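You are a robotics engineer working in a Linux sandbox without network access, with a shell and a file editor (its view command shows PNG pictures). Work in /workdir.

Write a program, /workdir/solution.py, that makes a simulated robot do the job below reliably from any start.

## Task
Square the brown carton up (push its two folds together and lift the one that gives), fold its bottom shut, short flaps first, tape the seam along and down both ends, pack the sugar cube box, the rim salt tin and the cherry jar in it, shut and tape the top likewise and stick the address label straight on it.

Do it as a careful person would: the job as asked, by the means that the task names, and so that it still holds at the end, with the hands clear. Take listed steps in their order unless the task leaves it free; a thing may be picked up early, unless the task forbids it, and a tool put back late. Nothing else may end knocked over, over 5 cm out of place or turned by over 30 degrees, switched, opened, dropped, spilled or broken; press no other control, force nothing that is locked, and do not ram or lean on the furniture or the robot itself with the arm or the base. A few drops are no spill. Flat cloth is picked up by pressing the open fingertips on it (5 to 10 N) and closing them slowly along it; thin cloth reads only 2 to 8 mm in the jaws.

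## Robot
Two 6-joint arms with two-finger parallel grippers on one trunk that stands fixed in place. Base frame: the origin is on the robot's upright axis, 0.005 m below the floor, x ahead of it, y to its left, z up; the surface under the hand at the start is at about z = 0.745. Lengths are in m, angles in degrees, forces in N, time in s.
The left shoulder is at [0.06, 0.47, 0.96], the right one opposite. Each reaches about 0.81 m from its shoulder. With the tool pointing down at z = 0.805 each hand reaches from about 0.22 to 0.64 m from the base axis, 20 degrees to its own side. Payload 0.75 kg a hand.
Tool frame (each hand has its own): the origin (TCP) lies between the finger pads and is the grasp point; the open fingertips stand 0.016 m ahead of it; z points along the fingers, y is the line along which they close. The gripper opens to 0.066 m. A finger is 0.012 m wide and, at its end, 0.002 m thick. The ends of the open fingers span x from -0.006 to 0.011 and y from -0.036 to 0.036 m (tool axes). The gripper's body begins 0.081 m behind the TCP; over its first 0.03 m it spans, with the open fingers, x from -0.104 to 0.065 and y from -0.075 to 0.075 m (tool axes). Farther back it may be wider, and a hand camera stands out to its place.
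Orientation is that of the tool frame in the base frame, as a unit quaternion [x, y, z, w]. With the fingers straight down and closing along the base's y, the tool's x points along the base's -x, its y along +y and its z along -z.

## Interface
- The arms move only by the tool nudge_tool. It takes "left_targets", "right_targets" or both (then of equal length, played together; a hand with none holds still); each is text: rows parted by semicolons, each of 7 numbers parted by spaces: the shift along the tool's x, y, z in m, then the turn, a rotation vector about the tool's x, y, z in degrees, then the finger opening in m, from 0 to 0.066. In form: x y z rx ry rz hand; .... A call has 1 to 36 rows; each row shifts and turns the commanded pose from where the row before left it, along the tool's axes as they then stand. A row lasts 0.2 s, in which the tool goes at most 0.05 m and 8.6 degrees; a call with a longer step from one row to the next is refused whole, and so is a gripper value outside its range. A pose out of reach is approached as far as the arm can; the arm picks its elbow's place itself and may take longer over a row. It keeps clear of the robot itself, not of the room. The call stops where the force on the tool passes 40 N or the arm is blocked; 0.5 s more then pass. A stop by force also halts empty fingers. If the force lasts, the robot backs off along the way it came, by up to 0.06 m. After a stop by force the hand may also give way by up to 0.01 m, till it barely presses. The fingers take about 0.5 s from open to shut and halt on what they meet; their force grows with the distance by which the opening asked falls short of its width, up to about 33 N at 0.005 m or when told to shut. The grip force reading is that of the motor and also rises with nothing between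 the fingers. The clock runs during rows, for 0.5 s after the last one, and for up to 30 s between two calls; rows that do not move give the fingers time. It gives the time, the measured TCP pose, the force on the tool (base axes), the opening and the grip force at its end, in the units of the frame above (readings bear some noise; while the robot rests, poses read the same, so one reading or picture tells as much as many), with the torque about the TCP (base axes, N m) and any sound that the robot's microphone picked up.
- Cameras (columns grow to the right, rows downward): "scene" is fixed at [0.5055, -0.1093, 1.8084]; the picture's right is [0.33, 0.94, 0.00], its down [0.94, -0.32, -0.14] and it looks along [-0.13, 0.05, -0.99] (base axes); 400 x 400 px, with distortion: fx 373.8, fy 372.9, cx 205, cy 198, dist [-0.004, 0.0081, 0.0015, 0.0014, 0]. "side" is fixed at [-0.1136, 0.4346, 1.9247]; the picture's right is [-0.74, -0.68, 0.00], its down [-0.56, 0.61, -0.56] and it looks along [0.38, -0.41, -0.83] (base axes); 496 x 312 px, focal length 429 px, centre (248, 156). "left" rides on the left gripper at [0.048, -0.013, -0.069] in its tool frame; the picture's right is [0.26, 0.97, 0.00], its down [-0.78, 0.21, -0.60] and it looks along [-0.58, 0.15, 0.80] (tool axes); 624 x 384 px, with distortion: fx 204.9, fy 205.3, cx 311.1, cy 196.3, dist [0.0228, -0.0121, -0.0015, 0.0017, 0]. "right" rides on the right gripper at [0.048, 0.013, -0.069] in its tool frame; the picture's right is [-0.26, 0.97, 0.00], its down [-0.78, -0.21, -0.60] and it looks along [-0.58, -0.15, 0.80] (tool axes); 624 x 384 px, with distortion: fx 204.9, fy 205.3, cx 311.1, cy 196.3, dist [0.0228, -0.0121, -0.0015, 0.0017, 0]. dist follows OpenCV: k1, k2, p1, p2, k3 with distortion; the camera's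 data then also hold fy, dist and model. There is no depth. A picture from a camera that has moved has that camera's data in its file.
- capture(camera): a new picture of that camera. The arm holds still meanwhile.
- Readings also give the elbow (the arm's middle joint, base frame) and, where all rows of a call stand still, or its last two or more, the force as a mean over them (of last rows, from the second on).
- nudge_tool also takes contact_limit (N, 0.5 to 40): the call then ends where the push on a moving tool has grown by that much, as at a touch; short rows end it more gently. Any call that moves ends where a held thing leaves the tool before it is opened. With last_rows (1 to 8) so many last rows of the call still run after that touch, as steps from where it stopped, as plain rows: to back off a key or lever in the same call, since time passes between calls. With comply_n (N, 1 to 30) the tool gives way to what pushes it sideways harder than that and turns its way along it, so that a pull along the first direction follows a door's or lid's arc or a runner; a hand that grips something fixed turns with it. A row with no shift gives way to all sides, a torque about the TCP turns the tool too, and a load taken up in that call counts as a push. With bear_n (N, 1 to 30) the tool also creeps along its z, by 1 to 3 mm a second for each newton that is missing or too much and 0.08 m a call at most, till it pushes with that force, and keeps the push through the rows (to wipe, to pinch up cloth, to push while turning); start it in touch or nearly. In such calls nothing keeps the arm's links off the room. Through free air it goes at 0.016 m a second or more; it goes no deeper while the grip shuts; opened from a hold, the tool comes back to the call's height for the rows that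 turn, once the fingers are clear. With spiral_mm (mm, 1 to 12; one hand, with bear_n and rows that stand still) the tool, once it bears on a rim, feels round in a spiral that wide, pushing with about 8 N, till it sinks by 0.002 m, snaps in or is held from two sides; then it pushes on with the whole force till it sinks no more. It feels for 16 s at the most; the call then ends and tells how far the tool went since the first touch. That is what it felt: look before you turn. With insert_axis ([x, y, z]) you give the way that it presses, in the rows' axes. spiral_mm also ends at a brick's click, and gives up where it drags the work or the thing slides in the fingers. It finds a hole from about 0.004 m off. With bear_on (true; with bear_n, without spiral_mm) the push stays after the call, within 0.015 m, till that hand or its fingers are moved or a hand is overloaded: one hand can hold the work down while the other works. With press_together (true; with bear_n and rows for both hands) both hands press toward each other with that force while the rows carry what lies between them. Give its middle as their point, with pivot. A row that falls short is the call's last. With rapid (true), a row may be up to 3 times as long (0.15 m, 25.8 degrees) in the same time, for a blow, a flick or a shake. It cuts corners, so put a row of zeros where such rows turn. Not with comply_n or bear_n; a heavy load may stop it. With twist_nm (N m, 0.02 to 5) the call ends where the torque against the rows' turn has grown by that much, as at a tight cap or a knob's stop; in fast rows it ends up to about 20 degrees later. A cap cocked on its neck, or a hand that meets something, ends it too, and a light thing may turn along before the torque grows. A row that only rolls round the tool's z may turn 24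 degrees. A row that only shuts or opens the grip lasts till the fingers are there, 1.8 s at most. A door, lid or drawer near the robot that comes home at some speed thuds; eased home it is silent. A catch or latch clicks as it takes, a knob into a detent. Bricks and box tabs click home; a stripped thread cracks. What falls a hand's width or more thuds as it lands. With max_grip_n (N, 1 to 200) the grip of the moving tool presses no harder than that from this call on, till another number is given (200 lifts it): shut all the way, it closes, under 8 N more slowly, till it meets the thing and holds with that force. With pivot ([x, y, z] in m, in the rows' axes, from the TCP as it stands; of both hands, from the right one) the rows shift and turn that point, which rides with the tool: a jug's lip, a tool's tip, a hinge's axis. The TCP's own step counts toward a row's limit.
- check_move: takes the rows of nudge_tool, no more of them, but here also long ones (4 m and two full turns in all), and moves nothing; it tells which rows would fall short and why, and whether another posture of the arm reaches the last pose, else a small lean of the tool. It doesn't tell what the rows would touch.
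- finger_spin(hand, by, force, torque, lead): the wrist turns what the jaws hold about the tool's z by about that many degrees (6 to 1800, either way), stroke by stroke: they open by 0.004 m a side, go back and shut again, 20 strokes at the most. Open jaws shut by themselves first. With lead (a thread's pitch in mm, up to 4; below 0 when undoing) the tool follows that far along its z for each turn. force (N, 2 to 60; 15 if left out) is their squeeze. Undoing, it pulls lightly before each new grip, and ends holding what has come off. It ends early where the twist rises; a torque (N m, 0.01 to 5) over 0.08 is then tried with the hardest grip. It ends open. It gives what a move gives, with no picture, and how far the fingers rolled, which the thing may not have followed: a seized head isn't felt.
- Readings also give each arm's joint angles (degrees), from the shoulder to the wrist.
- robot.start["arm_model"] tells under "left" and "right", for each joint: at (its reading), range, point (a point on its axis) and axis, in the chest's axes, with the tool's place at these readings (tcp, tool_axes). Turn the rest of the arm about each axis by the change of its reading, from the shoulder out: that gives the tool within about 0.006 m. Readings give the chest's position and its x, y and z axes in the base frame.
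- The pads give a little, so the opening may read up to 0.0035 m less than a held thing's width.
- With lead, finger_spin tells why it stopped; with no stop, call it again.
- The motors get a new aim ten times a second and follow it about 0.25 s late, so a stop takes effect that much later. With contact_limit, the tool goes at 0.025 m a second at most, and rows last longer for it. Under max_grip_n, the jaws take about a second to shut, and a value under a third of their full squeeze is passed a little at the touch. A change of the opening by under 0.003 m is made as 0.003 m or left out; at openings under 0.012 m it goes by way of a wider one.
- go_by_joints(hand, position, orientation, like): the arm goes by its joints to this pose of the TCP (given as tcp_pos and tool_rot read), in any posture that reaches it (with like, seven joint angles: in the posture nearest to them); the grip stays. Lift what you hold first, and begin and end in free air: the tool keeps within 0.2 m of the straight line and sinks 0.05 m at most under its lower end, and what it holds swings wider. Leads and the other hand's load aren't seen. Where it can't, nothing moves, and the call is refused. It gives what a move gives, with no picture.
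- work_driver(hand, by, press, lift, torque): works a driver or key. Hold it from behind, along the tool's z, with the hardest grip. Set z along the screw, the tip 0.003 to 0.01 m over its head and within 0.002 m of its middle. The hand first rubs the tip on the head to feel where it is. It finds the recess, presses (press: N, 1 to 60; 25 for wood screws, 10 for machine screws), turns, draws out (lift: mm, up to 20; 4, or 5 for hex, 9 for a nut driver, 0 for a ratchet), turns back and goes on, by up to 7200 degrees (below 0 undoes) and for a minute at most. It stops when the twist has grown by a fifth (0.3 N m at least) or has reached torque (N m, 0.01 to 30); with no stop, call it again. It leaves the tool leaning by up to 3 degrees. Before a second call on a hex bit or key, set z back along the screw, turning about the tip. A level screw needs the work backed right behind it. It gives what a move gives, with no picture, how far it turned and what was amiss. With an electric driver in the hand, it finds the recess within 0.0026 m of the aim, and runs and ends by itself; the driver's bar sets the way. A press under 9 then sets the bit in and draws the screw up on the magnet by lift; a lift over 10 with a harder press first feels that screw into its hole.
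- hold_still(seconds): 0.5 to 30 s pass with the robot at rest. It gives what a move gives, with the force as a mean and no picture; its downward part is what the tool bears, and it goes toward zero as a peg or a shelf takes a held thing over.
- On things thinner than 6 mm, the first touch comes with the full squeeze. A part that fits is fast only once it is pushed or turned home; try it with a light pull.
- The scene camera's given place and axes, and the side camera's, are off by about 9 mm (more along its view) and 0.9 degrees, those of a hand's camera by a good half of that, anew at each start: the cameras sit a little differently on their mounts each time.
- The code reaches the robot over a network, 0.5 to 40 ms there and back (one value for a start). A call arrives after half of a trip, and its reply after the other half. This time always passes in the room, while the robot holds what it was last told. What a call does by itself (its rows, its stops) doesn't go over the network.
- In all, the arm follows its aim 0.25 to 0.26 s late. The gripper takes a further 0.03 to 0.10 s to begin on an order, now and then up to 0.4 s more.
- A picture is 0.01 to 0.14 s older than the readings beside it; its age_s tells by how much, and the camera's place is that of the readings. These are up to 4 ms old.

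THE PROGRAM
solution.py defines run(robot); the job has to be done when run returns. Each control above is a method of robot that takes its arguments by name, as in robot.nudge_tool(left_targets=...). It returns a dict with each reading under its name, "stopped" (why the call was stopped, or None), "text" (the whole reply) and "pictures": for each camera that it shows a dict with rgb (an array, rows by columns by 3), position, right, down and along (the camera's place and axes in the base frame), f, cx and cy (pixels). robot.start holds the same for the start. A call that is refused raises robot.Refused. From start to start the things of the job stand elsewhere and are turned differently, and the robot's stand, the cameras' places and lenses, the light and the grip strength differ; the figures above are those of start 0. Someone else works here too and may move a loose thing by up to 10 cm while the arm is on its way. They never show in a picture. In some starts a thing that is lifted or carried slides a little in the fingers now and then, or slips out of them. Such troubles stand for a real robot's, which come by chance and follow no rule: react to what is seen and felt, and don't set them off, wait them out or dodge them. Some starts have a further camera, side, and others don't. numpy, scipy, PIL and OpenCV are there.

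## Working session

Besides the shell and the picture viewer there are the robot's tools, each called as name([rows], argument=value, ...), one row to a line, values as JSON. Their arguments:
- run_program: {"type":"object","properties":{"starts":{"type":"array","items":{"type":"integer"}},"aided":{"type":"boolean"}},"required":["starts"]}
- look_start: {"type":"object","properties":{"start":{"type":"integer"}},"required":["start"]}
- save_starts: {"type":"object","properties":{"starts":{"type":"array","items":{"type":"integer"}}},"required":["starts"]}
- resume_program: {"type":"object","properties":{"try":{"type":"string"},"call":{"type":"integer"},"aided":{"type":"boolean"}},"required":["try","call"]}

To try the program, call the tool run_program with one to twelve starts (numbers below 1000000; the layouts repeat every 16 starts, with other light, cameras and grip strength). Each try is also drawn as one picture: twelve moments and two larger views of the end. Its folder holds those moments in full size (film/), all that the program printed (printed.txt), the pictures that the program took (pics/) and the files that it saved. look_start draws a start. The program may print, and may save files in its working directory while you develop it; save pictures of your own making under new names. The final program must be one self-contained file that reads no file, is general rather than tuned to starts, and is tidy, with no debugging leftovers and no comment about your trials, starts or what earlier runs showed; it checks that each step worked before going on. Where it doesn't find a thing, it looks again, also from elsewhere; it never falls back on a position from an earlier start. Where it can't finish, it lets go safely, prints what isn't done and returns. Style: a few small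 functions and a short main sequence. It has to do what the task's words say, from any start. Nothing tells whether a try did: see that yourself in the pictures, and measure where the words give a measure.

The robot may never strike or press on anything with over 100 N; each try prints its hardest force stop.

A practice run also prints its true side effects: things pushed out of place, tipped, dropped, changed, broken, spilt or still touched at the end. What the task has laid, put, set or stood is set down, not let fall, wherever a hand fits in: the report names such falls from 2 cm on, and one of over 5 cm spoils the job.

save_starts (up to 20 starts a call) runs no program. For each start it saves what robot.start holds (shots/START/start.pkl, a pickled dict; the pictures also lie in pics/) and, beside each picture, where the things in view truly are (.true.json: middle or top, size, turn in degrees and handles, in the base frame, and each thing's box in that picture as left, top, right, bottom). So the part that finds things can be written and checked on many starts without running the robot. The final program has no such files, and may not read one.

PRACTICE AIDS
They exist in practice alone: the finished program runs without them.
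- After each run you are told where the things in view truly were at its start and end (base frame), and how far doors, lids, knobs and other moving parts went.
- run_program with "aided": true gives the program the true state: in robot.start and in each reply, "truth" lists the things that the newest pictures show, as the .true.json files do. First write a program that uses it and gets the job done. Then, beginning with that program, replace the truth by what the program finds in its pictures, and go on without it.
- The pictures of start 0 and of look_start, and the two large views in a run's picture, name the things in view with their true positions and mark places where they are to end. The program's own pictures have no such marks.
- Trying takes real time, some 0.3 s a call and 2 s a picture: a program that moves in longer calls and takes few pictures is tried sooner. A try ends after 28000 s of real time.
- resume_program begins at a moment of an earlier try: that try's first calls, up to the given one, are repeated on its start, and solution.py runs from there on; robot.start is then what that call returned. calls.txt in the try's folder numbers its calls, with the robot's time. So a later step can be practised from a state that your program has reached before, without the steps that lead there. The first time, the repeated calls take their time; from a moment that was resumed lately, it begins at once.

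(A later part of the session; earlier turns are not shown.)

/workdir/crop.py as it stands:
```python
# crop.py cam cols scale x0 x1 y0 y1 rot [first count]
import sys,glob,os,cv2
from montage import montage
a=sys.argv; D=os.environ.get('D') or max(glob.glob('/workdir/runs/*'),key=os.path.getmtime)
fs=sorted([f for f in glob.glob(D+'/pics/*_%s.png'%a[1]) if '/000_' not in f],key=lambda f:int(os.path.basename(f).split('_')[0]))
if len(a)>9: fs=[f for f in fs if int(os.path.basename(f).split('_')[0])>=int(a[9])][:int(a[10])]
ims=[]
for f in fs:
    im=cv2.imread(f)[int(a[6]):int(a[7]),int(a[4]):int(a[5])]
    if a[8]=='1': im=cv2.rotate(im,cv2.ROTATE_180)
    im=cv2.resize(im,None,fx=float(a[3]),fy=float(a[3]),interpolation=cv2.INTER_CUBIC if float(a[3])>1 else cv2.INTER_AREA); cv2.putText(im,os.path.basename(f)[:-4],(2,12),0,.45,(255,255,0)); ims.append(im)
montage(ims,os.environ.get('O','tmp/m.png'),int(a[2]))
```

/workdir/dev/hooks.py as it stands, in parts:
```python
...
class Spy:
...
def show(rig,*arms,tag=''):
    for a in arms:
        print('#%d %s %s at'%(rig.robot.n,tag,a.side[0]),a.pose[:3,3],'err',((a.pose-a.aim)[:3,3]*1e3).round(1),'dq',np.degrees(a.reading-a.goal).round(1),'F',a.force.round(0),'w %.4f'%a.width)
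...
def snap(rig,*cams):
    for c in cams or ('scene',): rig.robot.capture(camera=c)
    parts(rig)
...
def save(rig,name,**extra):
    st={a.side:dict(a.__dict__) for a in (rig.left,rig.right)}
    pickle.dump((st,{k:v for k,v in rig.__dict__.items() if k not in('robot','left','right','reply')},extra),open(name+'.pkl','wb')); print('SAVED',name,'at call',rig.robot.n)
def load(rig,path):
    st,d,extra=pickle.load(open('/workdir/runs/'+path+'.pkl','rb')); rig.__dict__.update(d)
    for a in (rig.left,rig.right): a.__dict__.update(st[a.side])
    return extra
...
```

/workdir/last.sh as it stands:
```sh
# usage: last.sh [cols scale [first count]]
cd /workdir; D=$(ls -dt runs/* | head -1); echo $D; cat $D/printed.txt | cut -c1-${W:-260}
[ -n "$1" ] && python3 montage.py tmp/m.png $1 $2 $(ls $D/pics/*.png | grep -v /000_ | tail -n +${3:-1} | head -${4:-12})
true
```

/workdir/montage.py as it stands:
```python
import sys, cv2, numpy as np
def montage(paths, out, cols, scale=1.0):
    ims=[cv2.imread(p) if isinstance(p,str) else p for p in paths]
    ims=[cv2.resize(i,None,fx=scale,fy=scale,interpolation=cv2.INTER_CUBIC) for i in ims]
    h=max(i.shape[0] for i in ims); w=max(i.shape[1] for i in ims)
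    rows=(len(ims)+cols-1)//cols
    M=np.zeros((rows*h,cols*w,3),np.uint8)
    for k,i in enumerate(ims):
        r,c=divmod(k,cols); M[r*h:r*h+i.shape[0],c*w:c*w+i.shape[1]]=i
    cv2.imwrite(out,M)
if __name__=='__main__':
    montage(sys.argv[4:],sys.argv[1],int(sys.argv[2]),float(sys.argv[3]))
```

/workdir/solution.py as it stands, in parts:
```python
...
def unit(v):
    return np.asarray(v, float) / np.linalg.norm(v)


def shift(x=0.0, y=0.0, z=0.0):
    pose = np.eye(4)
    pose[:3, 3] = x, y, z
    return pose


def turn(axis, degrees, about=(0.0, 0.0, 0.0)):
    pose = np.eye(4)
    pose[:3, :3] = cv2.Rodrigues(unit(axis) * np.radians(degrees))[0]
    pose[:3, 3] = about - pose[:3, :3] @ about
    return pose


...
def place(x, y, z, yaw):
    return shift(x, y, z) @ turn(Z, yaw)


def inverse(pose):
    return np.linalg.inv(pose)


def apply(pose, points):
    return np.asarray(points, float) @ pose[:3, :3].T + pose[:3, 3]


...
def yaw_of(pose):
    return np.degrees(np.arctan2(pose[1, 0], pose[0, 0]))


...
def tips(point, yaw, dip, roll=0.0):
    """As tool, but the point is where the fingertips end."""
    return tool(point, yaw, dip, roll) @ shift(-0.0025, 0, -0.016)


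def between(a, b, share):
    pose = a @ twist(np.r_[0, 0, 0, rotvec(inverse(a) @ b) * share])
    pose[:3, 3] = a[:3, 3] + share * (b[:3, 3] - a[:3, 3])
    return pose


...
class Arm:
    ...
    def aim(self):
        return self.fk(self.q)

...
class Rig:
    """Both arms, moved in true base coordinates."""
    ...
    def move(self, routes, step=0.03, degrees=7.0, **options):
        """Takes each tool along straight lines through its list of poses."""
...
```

resume_program(try="014_start4", call=15, aided=true)

```text
start 4: the program ran to its end; ended at 87 s after 31 calls; force stops 0; side effects: gift gun is still touched; picture: runs/015_start4/film.png
truly, at the start (base frame, m): brown carton middle [0.401, -0.137, 0.744], turned -88.0 degrees; sugar cube box middle [0.337, 0.19, 0.759], turned 132.0 degrees; brown carton inside top [0.352, -0.139, 0.831], turned -88.0 degrees; rim salt tin middle [0.296, 0.061, 0.759], turned 123.0 degrees; cherry jar middle [0.429, 0.044, 0.772], turned 159.0 degrees; address label middle [0.541, 0.134, 0.817], turned -113.0 degrees; brown carton left bottom flap middle [0.305, -0.105, 0.751], turned to 0.0 degrees (shut 90.0, open 0.0); brown carton front bottom flap middle [0.302, -0.14, 0.744], turned to 0.0 degrees (shut 90.0, open 0.0); brown carton left wall middle [0.4, -0.102, 0.751], turned to 2.0 degrees (shut 90.0, open 0.0); brown carton back bottom flap middle [0.307, -0.31, 0.754], turned to 0.0 degrees (shut 90.0, open 0.0); brown carton back wall middle [0.406, -0.307, 0.754], turned to 178.0 degrees (shut 90.0, open 0.0); brown carton left top flap middle [0.495, -0.099, 0.751], turned to 0.0 degrees (shut 90.0, open 0.0); label feeder middle [0.565, 0.123, 0.78], turned -113.0 degrees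; brown carton front top flap middle [0.5, -0.134, 0.744], turned to 0.0 degrees (shut 90.0, open 0.0); brown carton back top flap middle [0.505, -0.304, 0.754], turned to 0.0 degrees (shut 90.0, open 0.0)
truly, at the end (base frame, m): brown carton middle [0.379, -0.195, 0.744], turned -88.0 degrees; sugar cube box middle [0.337, 0.19, 0.759], turned 132.0 degrees; brown carton inside top [0.329, -0.197, 0.831], turned -88.0 degrees; rim salt tin middle [0.296, 0.061, 0.759], turned 123.0 degrees; cherry jar middle [0.442, 0.045, 0.772], turned 162.0 degrees; address label middle [0.541, 0.134, 0.817], turned -113.0 degrees; brown carton left wall middle [0.377, -0.15, 0.787], turned to 27.4 degrees (shut 90.0, open 0.0); brown carton right wall middle [0.387, -0.391, 0.783], turned to 27.4 degrees (shut 90.0, open 0.0); red tape gun middle [0.472, -0.561, 0.773], turned 14.0 degrees; brown carton left bottom flap middle [0.282, -0.153, 0.787], turned to 0.0 degrees (shut 90.0, open 0.0); brown carton left top flap middle [0.472, -0.146, 0.787], turned to 0.0 degrees (shut 90.0, open 0.0); brown carton right bottom flap middle [0.292, -0.395, 0.783], turned to -0.0 degrees (shut 90.0, open 0.0); brown carton right top flap middle [0.481, -0.387, 0.783], turned to -0.0 degrees (shut 90.0, open 0.0); brown carton back wall middle [0.385, -0.346, 0.826], turned to 152.6 degrees (shut 90.0, open 0.0); brown carton front bottom flap middle [0.28, -0.199, 0.744], turned to 0.1 degrees (shut 90.0, open 0.0); brown carton front top flap middle [0.478, -0.191, 0.744], turned to 0.0 degrees (shut 90.0, open 0.0)
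truly, parts that move: brown carton left bottom flap turns from 90 (shut) to 0 (open) degrees: 0 at the start, 0 to 0 on the way, 0 at the end; brown carton front bottom flap turns from 90 (shut) to 0 (open) degrees: 0 at the start, 0 to 0.1 on the way, 0.1 at the end; brown carton left wall turns from 90 (shut) to 0 (open) degrees: 2 at the start, 2 to 96.2 on the way, 27.4 at the end; brown carton back bottom flap turns from 90 (shut) to 0 (open) degrees: 0 at the start, 0 to 0 on the way, 0 at the end; brown carton back wall turns from 90 (shut) to 0 (open) degrees: 178 at the start, 83.8 to 178 on the way, 152.6 at the end; brown carton left top flap turns from 90 (shut) to 0 (open) degrees: 0 at the start, 0 to 0 on the way, 0 at the end; brown carton front top flap turns from 90 (shut) to 0 (open) degrees: 0 at the start, 0 to 0 on the way, 0 at the end; brown carton back top flap turns from 90 (shut) to 0 (open) degrees: 0 at the start, 0 to 0 on the way, 0 at the end
 -0.2  0.3 -0. ] F [-9.  5.  4.] w 0.0500
   carton [0.379, -0.195, 0.744] -88.0 0 BBF=0 BTF=0 BW=149 FBF=0 FTF=0 LBF=0 LTF=0 LW=30 RTF=0
#9 25 r at [ 0.382 -0.485  0.831] err [ 1.4 -1.4 -0. ] dq [-0.   0.2 -0.5 -0.3  0.2  0.2] F [-10.   6.   5.] w 0.0500
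   carton [0.379, -0.195, 0.744] -88.0 0 BBF=0 BTF=0 BW=149 FBF=0 FTF=0 LBF=0 LTF=0 LW=30 RTF=0
#11 15 r at [ 0.383 -0.496  0.802] err [ 1.5 -1.2 -0.1] dq [ 0.   0.1 -0.4 -0.2  0.1  0. ] F [-6.  3.  4.] w 0.0500
   carton [0.379, -0.195, 0.744] -88.0 0 BBF=0 BTF=0 BW=149 FBF=0 FTF=0 LBF=0 LTF=0 LW=30 RTF=0
#13 5 r at [ 0.382 -0.502  0.774] err [ 0.8 -1.8  1.9] dq [-0.2 -0.3 -0.2 -0.3  0.2  0.4] F [-12.   4.  12.] w 0.0500
   carton [0.379, -0.195, 0.744] -88.0 0 BBF=0 BTF=0 BW=149 FBF=0 FTF=0 LBF=0 LTF=0 LW=30 RTF=0
#15  r at [ 0.375 -0.327  0.928] err [-0.2 -1.4  0.7] dq [-0.1 -0.2 -0.  -0.4  0.1  0.1] F [13. -2. -3.] w 0.0500
   carton [0.379, -0.192, 0.788] -88.0 22 BBF=0 BTF=0 BW=116 FBF=0 LBF=0 LTF=0 LW=63 RBF=0 RTF=0 RW=63
#18 80 r at [ 0.377 -0.356  0.932] err [ 0.7 -0.3  2.3] dq [-0.1 -0.3 -0.1  0.1  0.1 -0.1] F [-8.  2. -4.] w 0.0500
   carton [0.379, -0.196, 0.772] -88.0 14 BBF=0 BTF=0 BW=116 FBF=0 LBF=0 LTF=0 LW=63 RBF=0 RTF=0 RW=63
#20 60 r at [ 0.38  -0.414  0.908] err [ 1.5 -1.  -0.2] dq [-0.1  0.5 -0.5 -0.1  0.4 -0.1] F [-10.   4.  -0.] w 0.0500
   carton [0.379, -0.197, 0.744] -88.0 0 BBF=0 BTF=0 BW=119 FBF=0 FTF=0 LBF=0 LTF=0 LW=60 RTF=0
#22 45 r at [ 0.38  -0.45   0.881] err [ 0.4 -0.7 -0.1] dq [-0.1  0.3 -0.4 -0.2  0.4  0.3] F [-11.   5.   2.] w 0.0500
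   carton [0.379, -0.195, 0.744] -88.0 0 BBF=0 BTF=0 BW=149 FBF=0 FTF=0 LBF=0 LTF=0 LW=30 RBF=0
#24 35 r at [ 0.381 -0.469  0.857] err [ 1.1 -0.5 -0.3] dq [-0.   0.4 -0.5 -0.1  0.4 -0. ] F [-11.   6.   3.] w 0.0500
   carton [0.379, -0.195, 0.744] -88.0 0 BBF=0 BTF=0 BW=149 FBF=0 FTF=0 LBF=0 LTF=0 LW=30 RTF=0
#26 25 r at [ 0.382 -0.485  0.831] err [ 1.6 -0.8 -0.1] dq [ 0.1  0.3 -0.6 -0.3  0.3  0.1] F [-10.   7.   4.] w 0.0500
   carton [0.379, -0.195, 0.744] -88.0 0 BBF=0 BTF=0 BW=152 FBF=0 FTF=0 LBF=0 LTF=0 LW=27 RTF=0
#28 15 r at [ 0.382 -0.494  0.803] err [ 0.9 -0.   0.2] dq [ 0.1  0.  -0.2 -0.1  0.1  0. ] F [-9.  5.  6.] w 0.0500
   carton [0.379, -0.195, 0.744] -88.0 0 BBF=0 BTF=0 BW=152 FBF=0 FTF=0 LBF=0 LTF=0 LW=27 RTF=0
#30 5 r at [ 0.382 -0.501  0.775] err [ 0.9 -0.9  2.2] dq [-0.1 -0.3 -0.2 -0.2  0.3  0.3] F [-12.   5.  12.] w 0.0500
   carton [0.379, -0.195, 0.744] -88.0 0 BBF=0 BTF=0 BW=152 FBF=0 FTF=0 LBF=0 LTF=0 LW=27 RTF=0
```

```bash
cd /workdir; W=130 ./last.sh | head -16
```

```text
runs/015_start4
#1 80 r at [ 0.377 -0.356  0.933] err [ 0.6 -0.6  3.5] dq [-0.  -0.6 -0.2 -0.3  0.1  0. ] F [-5.  2. -6.] w 0.0500
   carton [0.378, -0.199, 0.744] -88.0 0 BBF=0 BTF=0 BW=100 FBF=0 LBF=0 LTF=0 LW=79 RBF=0 RTF=0 RW=79
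#3 60 r at [ 0.38  -0.415  0.91 ] err [ 1.4 -1.9  1.3] dq [-0.3  0.1 -0.3 -0.   0.3  0. ] F [-10.   3.   2.] w 0.0500
   carton [0.379, -0.197, 0.744] -88.0 0 BBF=0 BTF=0 BW=121 FBF=0 FTF=0 LBF=0 LTF=0 LW=58 RTF=0
#5 45 r at [ 0.38  -0.449  0.88 ] err [ 0.3 -0.1 -0.5] dq [ 0.   0.2 -0.2 -0.1  0.1  0.1] F [-8.  3.  2.] w 0.0500
   carton [0.379, -0.195, 0.744] -88.0 0 BBF=0 BTF=0 BW=149 FBF=0 FTF=0 LBF=0 LTF=0 LW=30 RBF=0
#7 35 r at [ 0.381 -0.47   0.857] err [ 0.7 -1.2 -0.3] dq [-0.1  0.3 -0.4 -0.2  0.3 -0. ] F [-9.  5.  4.] w 0.0500
   carton [0.379, -0.195, 0.744] -88.0 0 BBF=0 BTF=0 BW=149 FBF=0 FTF=0 LBF=0 LTF=0 LW=30 RTF=0
#9 25 r at [ 0.382 -0.485  0.831] err [ 1.4 -1.4 -0. ] dq [-0.   0.2 -0.5 -0.3  0.2  0.2] F [-10.   6.   5.] w 0.0500
   carton [0.379, -0.195, 0.744] -88.0 0 BBF=0 BTF=0 BW=149 FBF=0 FTF=0 LBF=0 LTF=0 LW=30 RTF=0
#11 15 r at [ 0.383 -0.496  0.802] err [ 1.5 -1.2 -0.1] dq [ 0.   0.1 -0.4 -0.2  0.1  0. ] F [-6.  3.  4.] w 0.0500
   carton [0.379, -0.195, 0.744] -88.0 0 BBF=0 BTF=0 BW=149 FBF=0 FTF=0 LBF=0 LTF=0 LW=30 RTF=0
#13 5 r at [ 0.382 -0.502  0.774] err [ 0.8 -1.8  1.9] dq [-0.2 -0.3 -0.2 -0.3  0.2  0.4] F [-12.   4.  12.] w 0.0500
   carton [0.379, -0.195, 0.744] -88.0 0 BBF=0 BTF=0 BW=149 FBF=0 FTF=0 LBF=0 LTF=0 LW=30 RTF=0
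#15  r at [ 0.375 -0.327  0.928] err [-0.2 -1.4  0.7] dq [-0.1 -0.2 -0.  -0.4  0.1  0.1] F [13. -2. -3.] w 0.0500
```

```bash
cd /workdir; cat > dev/e9.py <<'E'
def run(robot):
    rig=Rig(Spy(robot)); L,R=rig.left,rig.right
    C=load(rig,'014_start4/s90')['C']
    l=lambda y,z,d=80: C@tips([-.0,y,z],-78,d,-90)
    r=lambda y,z,d=45: C@tips([-.0,y,z],90,d)
    def arc(a,rad=.172,d=55): return r(-.109-rad*np.cos(np.radians(a)),.002+rad*np.sin(np.radians(a)),d)
    rig.move({R:[arc(88,.168,45)]},step=.008)
    rig.move({L:[l(.16,.05,55),l(.16,.22,55)]}); snap(rig,'side')
    t=rig.robot.T['brown carton']; C=place(*t['centre'][:2],.742,t['yaw']+90); L.grip=.06
    top=lambda z:C@tips([0,.09,z],-80,50)
    rig.move({L:[top(.22),top(.19)]}); rig.move({L:[top(.172)]},step=.005); show(rig,L); snap(rig,'side')
    R.grip=.012
    rig.move({R:[r(-.18,.17)]}); snap(rig,'side')
    save(rig,'held',C=C)
    def f(a,lever=.045):
        p=np.array([-.0515-lever*np.cos(np.radians(a))-.004*np.sin(np.radians(a)),-.122+lever*np.sin(np.radians(a))-.006*np.cos(np.radians(a)),.09])
        return C@tips(p,np.interp(a,[0,90,150],[70,20,-10]),20,90)
    rig.move({R:[shift(y=-.03,z=.06)@f(-20),f(-20)]})
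    for a in (30,-10,60,-10,90,-10,120,0,150,20):
        a0=locals().get('last',-20); last=a
        rig.move({R:[f(b) for b in np.linspace(a0,a,2+int(abs(a-a0)/12))[1:]]},step=.015); show(rig,R,tag=a); snap(rig,'side')
E
cat src/*.py dev/hooks.py dev/e9.py > solution.py
```

```text
(no output)
```

resume_program(try="014_start4", call=15, aided=true)

```text
start 4: the program crashed; ended at 43 s after 14 calls; force stops 0; side effects: gift carton back is still touched; picture: runs/016_start4/film.png
truly, at the start (base frame, m): brown carton middle [0.401, -0.137, 0.744], turned -88.0 degrees; sugar cube box middle [0.337, 0.19, 0.759], turned 132.0 degrees; brown carton inside top [0.352, -0.139, 0.831], turned -88.0 degrees; rim salt tin middle [0.296, 0.061, 0.759], turned 123.0 degrees; cherry jar middle [0.429, 0.044, 0.772], turned 159.0 degrees; address label middle [0.541, 0.134, 0.817], turned -113.0 degrees; brown carton left bottom flap middle [0.305, -0.105, 0.751], turned to 0.0 degrees (shut 90.0, open 0.0); brown carton front bottom flap middle [0.302, -0.14, 0.744], turned to 0.0 degrees (shut 90.0, open 0.0); brown carton left wall middle [0.4, -0.102, 0.751], turned to 2.0 degrees (shut 90.0, open 0.0); brown carton back bottom flap middle [0.307, -0.31, 0.754], turned to 0.0 degrees (shut 90.0, open 0.0); brown carton back wall middle [0.406, -0.307, 0.754], turned to 178.0 degrees (shut 90.0, open 0.0); brown carton left top flap middle [0.495, -0.099, 0.751], turned to 0.0 degrees (shut 90.0, open 0.0); label feeder middle [0.565, 0.123, 0.78], turned -113.0 degrees; brown carton front top flap middle [0.5, -0.134, 0.744], turned to 0.0 degrees (shut 90.0, open 0.0); brown carton back top flap middle [0.505, -0.304, 0.754],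 turned to 0.0 degrees (shut 90.0, open 0.0)
truly, at the end (base frame, m): brown carton middle [0.378, -0.207, 0.744], turned -87.0 degrees; sugar cube box middle [0.337, 0.19, 0.759], turned 132.0 degrees; rim salt tin middle [0.296, 0.061, 0.759], turned 123.0 degrees; cherry jar middle [0.442, 0.045, 0.772], turned 162.0 degrees; address label middle [0.541, 0.134, 0.817], turned -113.0 degrees; brown carton right bottom flap middle [0.289, -0.328, 0.831], turned to 1.3 degrees (shut 90.0, open 0.0); brown carton back wall middle [0.378, -0.199, 0.918], turned to 87.4 degrees (shut 90.0, open 0.0); brown carton right wall middle [0.383, -0.324, 0.831], turned to 92.6 degrees (shut 90.0, open 0.0); brown carton left wall middle [0.372, -0.081, 0.831], turned to 92.6 degrees (shut 90.0, open 0.0); brown carton back bottom flap middle [0.279, -0.203, 0.918], turned to 0.0 degrees (shut 90.0, open 0.0); brown carton back top flap middle [0.476, -0.194, 0.918], turned to 0.0 degrees (shut 90.0, open 0.0); brown carton left bottom flap middle [0.277, -0.085, 0.831], turned to 0.0 degrees (shut 90.0, open 0.0); brown carton left top flap middle [0.467, -0.076, 0.831], turned to 0.0 degrees (shut 90.0, open 0.0); brown carton front bottom flap middle [0.279, -0.211, 0.744], turned to 0.3 degrees (shut 90.0, open 0.0); brown carton right top flap middle [0.478, -0.32, 0.831], turned to -0.0 degrees (shut 90.0, open 0.0); red tape gun middle [0.472, -0.561, 0.771], turned 12.0 degrees
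truly, parts that move: brown carton left bottom flap turns from 90 (shut) to 0 (open) degrees: 0 at the start, 0 to 0 on the way, 0 at the end; brown carton front bottom flap turns from 90 (shut) to 0 (open) degrees: 0 at the start, 0 to 0.3 on the way, 0.3 at the end; brown carton left wall turns from 90 (shut) to 0 (open) degrees: 2 at the start, 2 to 96.2 on the way, 92.6 at the end; brown carton back bottom flap turns from 90 (shut) to 0 (open) degrees: 0 at the start, 0 to 0 on the way, 0 at the end; brown carton back wall turns from 90 (shut) to 0 (open) degrees: 178 at the start, 83.8 to 178 on the way, 87.4 at the end; brown carton left top flap turns from 90 (shut) to 0 (open) degrees: 0 at the start, 0 to 0 on the way, 0 at the end; brown carton front top flap turns from 90 (shut) to 0 (open) degrees: 0 at the start, 0 to 0 on the way, 0 at the end; brown carton back top flap turns from 90 (shut) to 0 (open) degrees: 0 at the start, 0 to 0 on the way, 0 at the end
   carton [0.378, -0.207, 0.744] -87.0 0 BBF=0 BTF=0 BW=86 FBF=0 LBF=0 LTF=0 LW=93 RBF=0 RTF=0 RW=93
#5  l at [ 0.371 -0.111  0.937] err [-0.9 -2.4  9.4] dq [-0.2 -0.5 -0.6  0.3  0.2 -0.5] F [ 5. -6. 12.] w 0.0603
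   carton [0.378, -0.207, 0.744] -87.0 0 BBF=0 BTF=0 BW=87 FBF=0 LBF=0 LTF=0 LW=93 RBF=0 RTF=0 RW=93
   carton [0.378, -0.207, 0.744] -87.0 0 BBF=0 BTF=0 BW=87 FBF=0 LBF=0 LTF=0 LW=92 RBF=0 RTF=0 RW=92
SAVED held at call 8
  #10 nudge_tool None right hand out of reach, approached as far as the arm can: row 5 (row 5: the arm would meet the robot's body; short by 0.007 m and 5.0 degrees)
#11 30 r at [ 0.285 -0.341  0.836] err [ 1.3 -0.8  0.1] dq [ 0.  -0.1  0.   0.4  0.   0.1] F [ 1. -4. -3.] w 0.0118
   carton [0.378, -0.207, 0.744] -87.0 0 BBF=0 BTF=0 BW=87 FBF=0 LBF=0 LTF=0 LW=92 RBF=11 RTF=0 RW=92
#13 -10 r at [ 0.289 -0.362  0.838] err [1.1 0.2 0.7] dq [ 0.2 -0.2 -0.   0.3 -0.  -0.2] F [-6.  4. -8.] w 0.0122
   carton [0.378, -0.207, 0.744] -87.0 0 BBF=0 BTF=0 BW=87 FBF=0 LBF=0 LTF=0 LW=92 RBF=1 RTF=0 RW=92
Traceback (most recent call last):
  File "solution.py", line 391, in run
    rig.move({R:[f(b) for b in np.linspace(a0,a,2+int(abs(a-a0)/12))[1:]]},step=.015); show(rig,R,tag=a); snap(rig,'side')
    ~~~~~~~~^^^^^^^^^^^^^^^^^^^^^^^^^^^^^^^^^^^^^^^^^^^^^^^^^^^^^^^^^^^^^^^^^^^^^^^^^
  File "solution.py", line 260, in move
    raise Failed("the %s arm does not reach" % arm.side)
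<run_path>.Failed: the right arm does not reach
```

```bash
cd /workdir; python3 crop.py side 5 1.3 130 370 60 312 0
```

```text
(no output)
```

View /workdir/tmp/m.png

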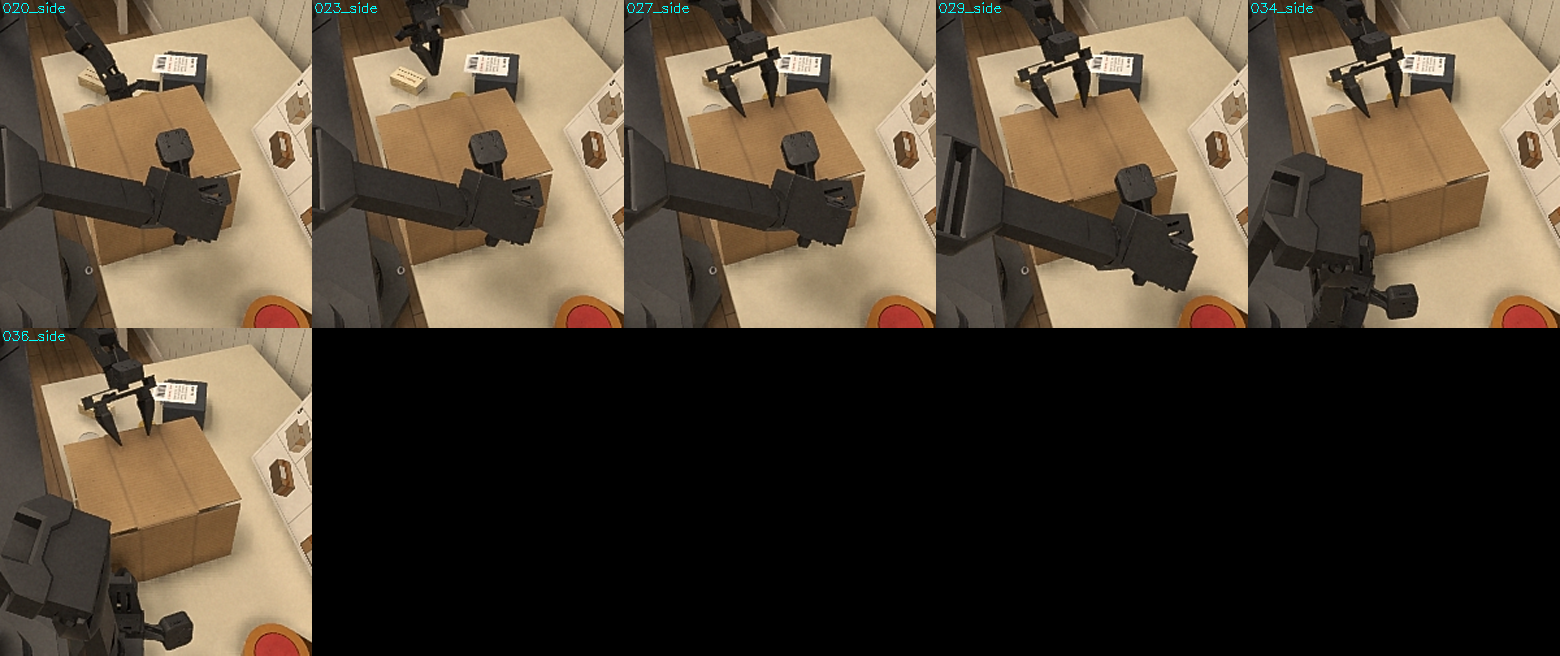

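```bash
cd /workdir; cat > dev/e9.py <<'E'
def run(robot):
    rig=Rig(Spy(robot)); L,R=rig.left,rig.right
    C=load(rig,'016_start4/held')['C']
    def f(a,lever=.045):
        p=np.array([.0515+lever*np.cos(np.radians(a))+.004*np.sin(np.radians(a)),-.118+lever*np.sin(np.radians(a))-.004*np.cos(np.radians(a)),.10])
        return C@tips(p,np.interp(a,[0,90,150],[100,130,160]),np.interp(a,[0,90],[30,15]),0)
    rig.move({R:[shift(y=-.03,z=.06)@f(-20),f(-20)]}); last=-20
    for a in (30,-10,60,-10,90,-10,120,0,140,20):
        try: rig.move({R:[f(b) for b in np.linspace(last,a,2+int(abs(a-last)/12))[1:]]},step=.015); show(rig,R,tag=a); snap(rig,'right'); last=a
        except Failed as e: print(e)
E
cat src/*.py dev/hooks.py dev/e9.py > solution.py
```

```text
(no output)
```

resume_program(try="016_start4", call=23, aided=true)

```text
start 4: the program ran to its end; ended at 61 s after 21 calls; force stops 0; side effects: gift carton right bottom is still touched; picture: runs/017_start4/film.png
truly, at the start (base frame, m): brown carton middle [0.401, -0.137, 0.744], turned -88.0 degrees; sugar cube box middle [0.337, 0.19, 0.759], turned 132.0 degrees; brown carton inside top [0.352, -0.139, 0.831], turned -88.0 degrees; rim salt tin middle [0.296, 0.061, 0.759], turned 123.0 degrees; cherry jar middle [0.429, 0.044, 0.772], turned 159.0 degrees; address label middle [0.541, 0.134, 0.817], turned -113.0 degrees; brown carton left bottom flap middle [0.305, -0.105, 0.751], turned to 0.0 degrees (shut 90.0, open 0.0); brown carton front bottom flap middle [0.302, -0.14, 0.744], turned to 0.0 degrees (shut 90.0, open 0.0); brown carton left wall middle [0.4, -0.102, 0.751], turned to 2.0 degrees (shut 90.0, open 0.0); brown carton back bottom flap middle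 [0.307, -0.31, 0.754], turned to 0.0 degrees (shut 90.0, open 0.0); brown carton back wall middle [0.406, -0.307, 0.754], turned to 178.0 degrees (shut 90.0, open 0.0); brown carton left top flap middle [0.495, -0.099, 0.751], turned to 0.0 degrees (shut 90.0, open 0.0); label feeder middle [0.565, 0.123, 0.78], turned -113.0 degrees; brown carton front top flap middle [0.5, -0.134, 0.744], turned to 0.0 degrees (shut 90.0, open 0.0); brown carton back top flap middle [0.505, -0.304, 0.754], turned to 0.0 degrees (shut 90.0, open 0.0)
truly, at the end (base frame, m): brown carton middle [0.353, -0.176, 0.744], turned -108.0 degrees; sugar cube box middle [0.337, 0.19, 0.759], turned 132.0 degrees; brown carton inside top [0.306, -0.16, 0.831], turned -108.0 degrees; rim salt tin middle [0.296, 0.061, 0.759], turned 123.0 degrees; cherry jar middle [0.442, 0.045, 0.772], turned 162.0 degrees; address label middle [0.541, 0.134, 0.817], turned -113.0 degrees; brown carton right top flap middle [0.398, -0.336, 0.83], turned to 21.7 degrees (shut 90.0, open 0.0); brown carton back top flap middle [0.427, -0.266, 0.91], turned to -6.6 degrees (shut 90.0, open 0.0); brown carton left wall middle [0.381, -0.09, 0.826], turned to 68.0 degrees (shut 90.0, open 0.0); brown carton back wall middle [0.334, -0.236, 0.905], turned to 112.0 degrees (shut 90.0, open 0.0); brown carton left bottom flap middle [0.291, -0.061, 0.826], turned to 0.0 degrees (shut 90.0, open 0.0); brown carton left top flap middle [0.472, -0.119, 0.826], turned to 0.0 degrees (shut 90.0, open 0.0); brown carton front top flap middle [0.447, -0.206, 0.744], turned to 0.1 degrees (shut 90.0, open 0.0); brown carton back bottom flap middle [0.24, -0.205, 0.905], turned to 0.0 degrees (shut 90.0, open 0.0); brown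 carton right wall middle [0.306, -0.322, 0.824], turned to 68.0 degrees (shut 90.0, open 0.0); brown carton front bottom flap middle [0.259, -0.145, 0.744], turned to 0.3 degrees (shut 90.0, open 0.0)
truly, parts that move: brown carton left bottom flap turns from 90 (shut) to 0 (open) degrees: 0 at the start, 0 to 0 on the way, 0 at the end; brown carton front bottom flap turns from 90 (shut) to 0 (open) degrees: 0 at the start, 0 to 0.3 on the way, 0.3 at the end; brown carton left wall turns from 90 (shut) to 0 (open) degrees: 2 at the start, 2 to 96.2 on the way, 68 at the end; brown carton back bottom flap turns from 90 (shut) to 0 (open) degrees: 0 at the start, 0 to 0 on the way, 0 at the end; brown carton back wall turns from 90 (shut) to 0 (open) degrees: 178 at the start, 83.8 to 178 on the way, 112 at the end; brown carton left top flap turns from 90 (shut) to 0 (open) degrees: 0 at the start, 0 to 0 on the way, 0 at the end; brown carton front top flap turns from 90 (shut) to 0 (open) degrees: 0 at the start, 0 to 0.1 on the way, 0.1 at the end; brown carton back top flap turns from 90 (shut) to 0 (open) degrees: 0 at the start, -6.6 to 0 on the way, -6.6 at the end
#2 30 r at [ 0.484 -0.322  0.852] err [ 3.2 -9.1  1. ] dq [-1.1 -0.3  0.  -0.3 -0.1  0.1] F [-14.  -5.   4.] w 0.0118
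   carton [0.378, -0.206, 0.744] -87.0 0 BBF=0 BTF=0 BW=87 FBF=0 FTF=0 LBF=0 LTF=0 LW=92 RBF=0 RTF=16 RW=92
#4 -10 r at [ 0.481 -0.343  0.852] err [-1.6  0.8  0.3] dq [ 0.  -0.1  0.3  0.1  0.2 -0.2] F [16. -0. -8.] w 0.0122
   carton [0.379, -0.206, 0.744] -87.0 0 BBF=0 BTF=0 BW=87 FTF=0 LBF=0 LTF=0 LW=92 RBF=0 RTF=3 RW=92
#6 60 r at [ 0.473 -0.303  0.851] err [ 5.3 -7.5  1. ] dq [-1.   0.1 -0.6 -0.2  0.1  0.1] F [-14.  -4.   4.] w 0.0118
   carton [0.369, -0.198, 0.744] -90.0 0 BBF=0 BTF=0 BW=90 FBF=0 FTF=0 LBF=0 LTF=0 LW=90 RBF=0 RTF=36 RW=90
#8 -10 r at [ 0.482 -0.344  0.852] err [-0.6  0.1 -0.6] dq [ 0.   0.1 -0.1 -0.2  0.2 -0.1] F [17. -1. -7.] w 0.0122
   carton [0.368, -0.198, 0.744] -90.0 0 BBF=0 BTF=0 BW=90 FTF=0 LBF=0 LTF=0 LW=89 RBF=0 RTF=15 RW=89
#10 90 r at [ 0.452 -0.293  0.851] err [ 4.4 -5.1  2. ] dq [-0.7 -0.1 -0.5 -0.1  0.1  0.2] F [-15.  -5.   7.] w 0.0122
   carton [0.357, -0.187, 0.744] -95.0 0 BBF=0 BTF=0 BW=93 FBF=0 FTF=0 LBF=0 LTF=0 LW=86 RBF=0 RTF=46 RW=86
#12 -10 r at [ 0.481 -0.343  0.853] err [-1.9  0.8  0.5] dq [ 0.  -0.1  0.3  0.1  0.3 -0.3] F [16. -1. -8.] w 0.0122
   carton [0.357, -0.187, 0.744] -95.0 0 BBF=0 BTF=0 BW=93 FBF=0 FTF=0 LBF=0 LTF=0 LW=86 RTF=20 RW=86
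#14 120 r at [ 0.434 -0.291  0.852] err [ 7.4 -1.1  3.3] dq [-0.6 -0.3 -0.8  0.7 -0.6 -0.1] F [-7. -2.  5.] w 0.0141
   carton [0.336, -0.174, 0.744] -104.0 0 BBF=0 BTF=-5 BW=98 FBF=0 FTF=0 LBF=0 LTF=0 LW=81 RBF=2 RTF=42 RW=81
#16 0 r at [ 0.485 -0.336  0.853] err [ 1.2 -0.2  1.2] dq [-0.  -0.1 -0.1  0.1 -0.1  0.3] F [14. -0. -7.] w 0.0122
   carton [0.339, -0.175, 0.744] -103.0 0 BBF=0 BTF=-1 BW=98 FBF=0 FTF=0 LBF=0 LTF=0 LW=81 RTF=20 RW=81
#18 140 r at [ 0.417 -0.298  0.85 ] err [ 0.9 -0.2  1.1] dq [-0.  -0.2 -0.1 -0.1 -0.1  0. ] F [-20.  -3.   7.] w 0.0118
   carton [0.353, -0.176, 0.744] -108.0 0 BBF=0 BTF=-6 BW=111 FTF=0 LBF=0 LTF=0 LW=68 RBF=1 RTF=21 RW=68
#20 20 r at [ 0.483 -0.321  0.851] err [-0.4 -0.4 -0.2] dq [-0.1 -0.1  0.2  0.1 -0.1 -0.1] F [18. -0. -7.] w 0.0122
   carton [0.353, -0.176, 0.744] -108.0 0 BBF=0 BTF=-6 BW=112 FBF=0 FTF=0 LBF=0 LTF=0 LW=68 RTF=21 RW=68
```

```bash
cd /workdir; python3 crop.py right 4 .6 0 624 0 384 1
```

```text
(no output)
```

View /workdir/tmp/m.png

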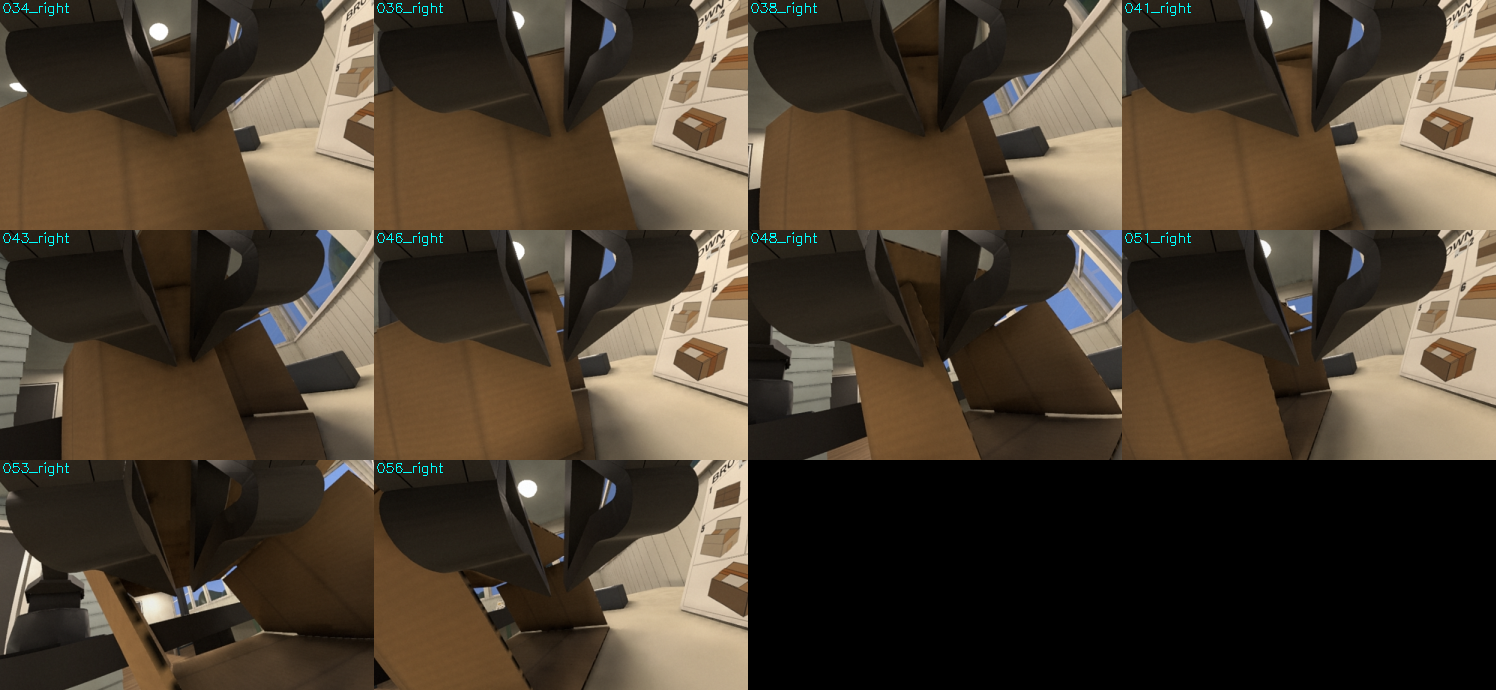

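```bash
cd /workdir; cat > dev/cart.py <<'E'
HALF=np.array([.124,.089,.0555])
def press(point,inward,pair,lean=0.0,depth=0.0):
    inward,pair=unit(inward),unit(pair); T=shift(*(point+inward*(depth-.007*abs(np.sin(np.radians(lean))))))
    T[:3,:3]=np.column_stack([np.cross(pair,inward),pair,inward])
    return T@turn(Y,lean)@shift(-.0025,0,-.016)
def carton_true(rig,cams=('side','scene')):
    T={}
    for c in cams:
        if c in rig.robot.start['pictures']: T.update({t['name']:t for t in rig.robot.capture(camera=c)['truth']})
    g=lambda n:T.get('brown carton '+n if n else 'brown carton')
    th=[g(n)['now'] for n in('left wall','right wall') if g(n)]+[180-g('back wall')['now']]*bool(g('back wall')); th=np.radians(th[0]) if th else np.pi/2
    w=np.array([np.cos(th),np.sin(th),0]); n=np.array([np.sin(th),-np.cos(th),0])
    M={'front':(-.085*w-.002*Y,-Y,.0555),'back':(.085*w+.002*Y,Y,.0555),'left':(-.12*X-.002*n,-n,.0515),'right':(.12*X+.002*n,n,.0515)}; a=[];b=[]
    for k,(p,o,h) in M.items():
        t=g('' if k=='front' else k+' wall')
        if t: a.append(p); b.append(t['centre'])
        for e,s in(('bottom',1),('top',-1)):
            t=g('%s %s flap'%(k,e))
            if t: a.append(p+s*h*Z); b.append(t['pivot'])
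    a,b=np.array(a),np.array(b); R_=Rotation.align_vectors(b-b.mean(0),a-a.mean(0))[0].as_matrix(); K=shift(*(b.mean(0)-R_@a.mean(0))); K[:3,:3]=R_
    print('   K',K[:3,3],'yaw %.1f tilt %.1f th %.1f res %.1f'%(yaw_of(K),np.degrees(np.arccos(np.clip(K[2,2],-1,1))),np.degrees(th),1e3*np.abs(apply(K,a)-b).max()),' '.join('%s=%d'%(''.join(w[0] for w in k.split()[2:4]).upper(),t['now']) for k,t in sorted(T.items(),key=lambda kt:kt[0].split()[::-1]) if 'flap' in k))
    rig.theta=np.degrees(th); return K
E
cat > dev/e9.py <<'E'
def run(robot):
    rig=Rig(Spy(robot)); L,R=rig.left,rig.right
    C=load(rig,'014_start4/s90')['C']
    l=lambda y,z,d=80: C@tips([-.0,y,z],-78,d,-90)
    r=lambda y,z,d=45: C@tips([-.0,y,z],90,d)
    def arc(a,rad=.172,d=55): return r(-.109-rad*np.cos(np.radians(a)),.002+rad*np.sin(np.radians(a)),d)
    rig.move({R:[arc(87,.165,25)]},step=.008)
    rig.move({L:[l(.16,.05,55),l(.16,.16,55)]}); K=carton_true(rig); L.grip=.06
    hl=lambda K,lean,d:K@press(np.array([-.124,.02,0]),X,-Z,lean,d)
    hr=lambda K,lean,d:K@press(np.array([.124,.075,0]),-X,Z,lean,d)
    print(apply(inverse(K),(R.aim@shift(.0025,0,.016))[:3,3]))
    rig.move({L:[hl(K,20,-.03)]}); 
    rig.move({L:[hl(K,20,.004)],R:[hr(K,20,.004)]},step=.008); show(rig,L,R); carton_true(rig)
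    save(rig,'sq',K=K)
    K1=shift(z=.09)@K; K2=place(.38,-.21,.742+.175,-90); K3=place(.38,-.21,.742+.175,-55); K4=shift(z=-.033)@K3
    for a,b,l0,l1 in ((K,K1,20,0),(K1,K2,0,0),(K2,K3,0,0),(K3,K4,0,0)):
        S=np.linspace(0,1,10)[1:]
        rig.move({L:[hl(between(a,b,s),l0+s*(l1-l0),.004) for s in S],R:[hr(between(a,b,s),l0+s*(l1-l0)-25*(s if a is K2 else a is K3),.004) for s in S]},step=.015,degrees=5); show(rig,L,R); carton_true(rig)
    save(rig,'up',K=K4)
    for d in (0,-.005,-.01,-.02,-.04):
        rig.move({L:[hl(K4,0,d)],R:[hr(K4,-25,d)]},step=.005); show(rig,L,R); carton_true(rig)
E
cat src/*.py dev/hooks.py dev/cart.py dev/e9.py > solution.py
```

```text
(no output)
```

resume_program(try="014_start4", call=15, aided=true)

```text
start 4: the program crashed; ended at 43 s after 10 calls; force stops 0; side effects: none; picture: runs/018_start4/film.png
truly, at the start (base frame, m): brown carton middle [0.401, -0.137, 0.744], turned -88.0 degrees; sugar cube box middle [0.337, 0.19, 0.759], turned 132.0 degrees; brown carton inside top [0.352, -0.139, 0.831], turned -88.0 degrees; rim salt tin middle [0.296, 0.061, 0.759], turned 123.0 degrees; cherry jar middle [0.429, 0.044, 0.772], turned 159.0 degrees; address label middle [0.541, 0.134, 0.817], turned -113.0 degrees; brown carton left bottom flap middle [0.305, -0.105, 0.751], turned to 0.0 degrees (shut 90.0, open 0.0); brown carton front bottom flap middle [0.302, -0.14, 0.744], turned to 0.0 degrees (shut 90.0, open 0.0); brown carton left wall middle [0.4, -0.102, 0.751], turned to 2.0 degrees (shut 90.0, open 0.0); brown carton back bottom flap middle [0.307, -0.31, 0.754], turned to 0.0 degrees (shut 90.0, open 0.0); brown carton back wall middle [0.406, -0.307, 0.754], turned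 to 178.0 degrees (shut 90.0, open 0.0); brown carton left top flap middle [0.495, -0.099, 0.751], turned to 0.0 degrees (shut 90.0, open 0.0); label feeder middle [0.565, 0.123, 0.78], turned -113.0 degrees; brown carton front top flap middle [0.5, -0.134, 0.744], turned to 0.0 degrees (shut 90.0, open 0.0); brown carton back top flap middle [0.505, -0.304, 0.754], turned to 0.0 degrees (shut 90.0, open 0.0)
truly, at the end (base frame, m): brown carton middle [0.373, -0.131, 0.744], turned -88.0 degrees; sugar cube box middle [0.337, 0.19, 0.759], turned 132.0 degrees; brown carton inside top [0.323, -0.132, 0.831], turned -88.0 degrees; rim salt tin middle [0.296, 0.061, 0.759], turned 123.0 degrees; cherry jar middle [0.442, 0.045, 0.772], turned 162.0 degrees; address label middle [0.541, 0.134, 0.817], turned -113.0 degrees; brown carton back top flap middle [0.476, -0.272, 0.838], turned to 0.0 degrees (shut 90.0, open 0.0); brown carton left wall middle [0.371, -0.082, 0.793], turned to 31.9 degrees (shut 90.0, open 0.0); brown carton right top flap middle [0.474, -0.321, 0.789], turned to -0.0 degrees (shut 90.0, open 0.0); brown carton back wall middle [0.377, -0.275, 0.838], turned to 148.1 degrees (shut 90.0, open 0.0); brown carton left top flap middle [0.466, -0.079, 0.793], turned to 0.0 degrees (shut 90.0, open 0.0); brown carton left bottom flap middle [0.276, -0.085, 0.793], turned to 0.0 degrees (shut 90.0, open 0.0); brown carton front top flap middle [0.471, -0.128, 0.744], turned to 0.0 degrees (shut 90.0, open 0.0); brown carton back bottom flap middle [0.279, -0.278, 0.838], turned to 0.0 degrees (shut 90.0, open 0.0); brown carton front bottom flap middle [0.274, -0.134, 0.744], turned to 0.1 degrees (shut 90.0, open 0.0); red tape gun middle [0.472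, -0.561, 0.771], turned 12.0 degrees
truly, parts that move: brown carton left bottom flap turns from 90 (shut) to 0 (open) degrees: 0 at the start, 0 to 0 on the way, 0 at the end; brown carton front bottom flap turns from 90 (shut) to 0 (open) degrees: 0 at the start, 0 to 0.1 on the way, 0.1 at the end; brown carton left wall turns from 90 (shut) to 0 (open) degrees: 2 at the start, 2 to 96.2 on the way, 31.9 at the end; brown carton back bottom flap turns from 90 (shut) to 0 (open) degrees: 0 at the start, 0 to 0 on the way, 0 at the end; brown carton back wall turns from 90 (shut) to 0 (open) degrees: 178 at the start, 83.8 to 178 on the way, 148.1 at the end; brown carton left top flap turns from 90 (shut) to 0 (open) degrees: 0 at the start, 0 to 0 on the way, 0 at the end; brown carton front top flap turns from 90 (shut) to 0 (open) degrees: 0 at the start, 0 to 0 on the way, 0 at the end; brown carton back top flap turns from 90 (shut) to 0 (open) degrees: 0 at the start, 0 to 0 on the way, 0 at the end
   K [ 0.375 -0.203  0.792] yaw -88.1 tilt 90.0 th 32.2 res 0.6 BB=0 FB=0 LB=0 RB=0 BT=0 LT=0 RT=0
[0.122 0.117 0.004]
#5  l at [ 0.371 -0.067  0.821] err [ 0.6 -1.   2.4] dq [ 0.  -0.2 -0.4  0.9 -0.2 -0.9] F [-8. 10.  7.] w 0.0603
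#5  r at [ 0.38  -0.339  0.875] err [ 0.2 -0.3  0.2] dq [-0.1 -0.   0.   0.1  0.   0.1] F [-10.   3.   4.] w 0.0500
   K [ 0.375 -0.203  0.791] yaw -88.1 tilt 90.1 th 31.9 res 0.6 BB=0 FB=0 LB=0 RB=0 BT=0 LT=0 RT=0
SAVED sq at call 6
#7  l at [ 0.37  -0.066  0.903] err [-0.5  1.  -1.1] dq [ 0.  -0.1  0.3  0.1 -0.1  0.2] F [  9. -12.  -9.] w 0.0603
#7  r at [ 0.381 -0.339  0.962] err [ 1.6 -0.9  2.5] dq [-0.1 -0.5 -0.3 -0.1 -0.2  0.2] F [ 0.  0. -8.] w 0.0500
   K [ 0.375 -0.203  0.791] yaw -88.1 tilt 90.1 th 31.9 res 0.6 BB=0 FB=0 LB=0 RB=0 BT=0 LT=0 RT=0
#9  l at [ 0.403 -0.074  0.919] err [0.3 0.3 2.2] dq [ 0.1 -0.  -0.2  0.3  0.4  0.1] F [-10.  10.   6.] w 0.0603
#9  r at [ 0.458 -0.346  0.917] err [ 0.1 -0.2  0.2] dq [-0.  -0.1 -0.  -0.1 -0.1 -0. ] F [-12.   3.   5.] w 0.0500
   K [ 0.375 -0.203  0.791] yaw -88.1 tilt 90.1 th 31.9 res 0.6 BB=0 FB=0 LB=0 RB=0 BT=0 LT=0 RT=0
Traceback (most recent call last):
  File "solution.py", line 410, in run
    rig.move({L:[hl(between(a,b,s),l0+s*(l1-l0),.004) for s in S],R:[hr(between(a,b,s),l0+s*(l1-l0)-25*(s if a is K2 else a is K3),.004) for s in S]},step=.015,degrees=5); show(rig,L,R); carton_true(rig)
    ~~~~~~~~^^^^^^^^^^^^^^^^^^^^^^^^^^^^^^^^^^^^^^^^^^^^^^^^^^^^^^^^^^^^^^^^^^^^^^^^^^^^^^^^^^^^^^^^^^^^^^^^^^^^^^^^^^^^^^^^^^^^^^^^^^^^^^^^^^^^^^^^^^^^^^^^^^^^^^^^^^^^^^
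  File "solution.py", line 260, in move
    raise Failed("the %s arm does not reach" % arm.side)
<run_path>.Failed: the left arm does not reach
```

```bash
cd /workdir; W=150 ./last.sh | head -12; python3 crop.py side 6 1.05 130 370 60 312 0
```

```text
runs/018_start4
   K [ 0.375 -0.203  0.792] yaw -88.1 tilt 90.0 th 32.2 res 0.6 BB=0 FB=0 LB=0 RB=0 BT=0 LT=0 RT=0
[0.122 0.117 0.004]
#5  l at [ 0.371 -0.067  0.821] err [ 0.6 -1.   2.4] dq [ 0.  -0.2 -0.4  0.9 -0.2 -0.9] F [-8. 10.  7.] w 0.0603
#5  r at [ 0.38  -0.339  0.875] err [ 0.2 -0.3  0.2] dq [-0.1 -0.   0.   0.1  0.   0.1] F [-10.   3.   4.] w 0.0500
   K [ 0.375 -0.203  0.791] yaw -88.1 tilt 90.1 th 31.9 res 0.6 BB=0 FB=0 LB=0 RB=0 BT=0 LT=0 RT=0
SAVED sq at call 6
#7  l at [ 0.37  -0.066  0.903] err [-0.5  1.  -1.1] dq [ 0.  -0.1  0.3  0.1 -0.1  0.2] F [  9. -12.  -9.] w 0.0603
#7  r at [ 0.381 -0.339  0.962] err [ 1.6 -0.9  2.5] dq [-0.1 -0.5 -0.3 -0.1 -0.2  0.2] F [ 0.  0. -8.] w 0.0500
   K [ 0.375 -0.203  0.791] yaw -88.1 tilt 90.1 th 31.9 res 0.6 BB=0 FB=0 LB=0 RB=0 BT=0 LT=0 RT=0
#9  l at [ 0.403 -0.074  0.919] err [0.3 0.3 2.2] dq [ 0.1 -0.  -0.2  0.3  0.4  0.1] F [-10.  10.   6.] w 0.0603
#9  r at [ 0.458 -0.346  0.917] err [ 0.1 -0.2  0.2] dq [-0.  -0.1 -0.  -0.1 -0.1 -0. ] F [-12.   3.   5.] w 0.0500
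```

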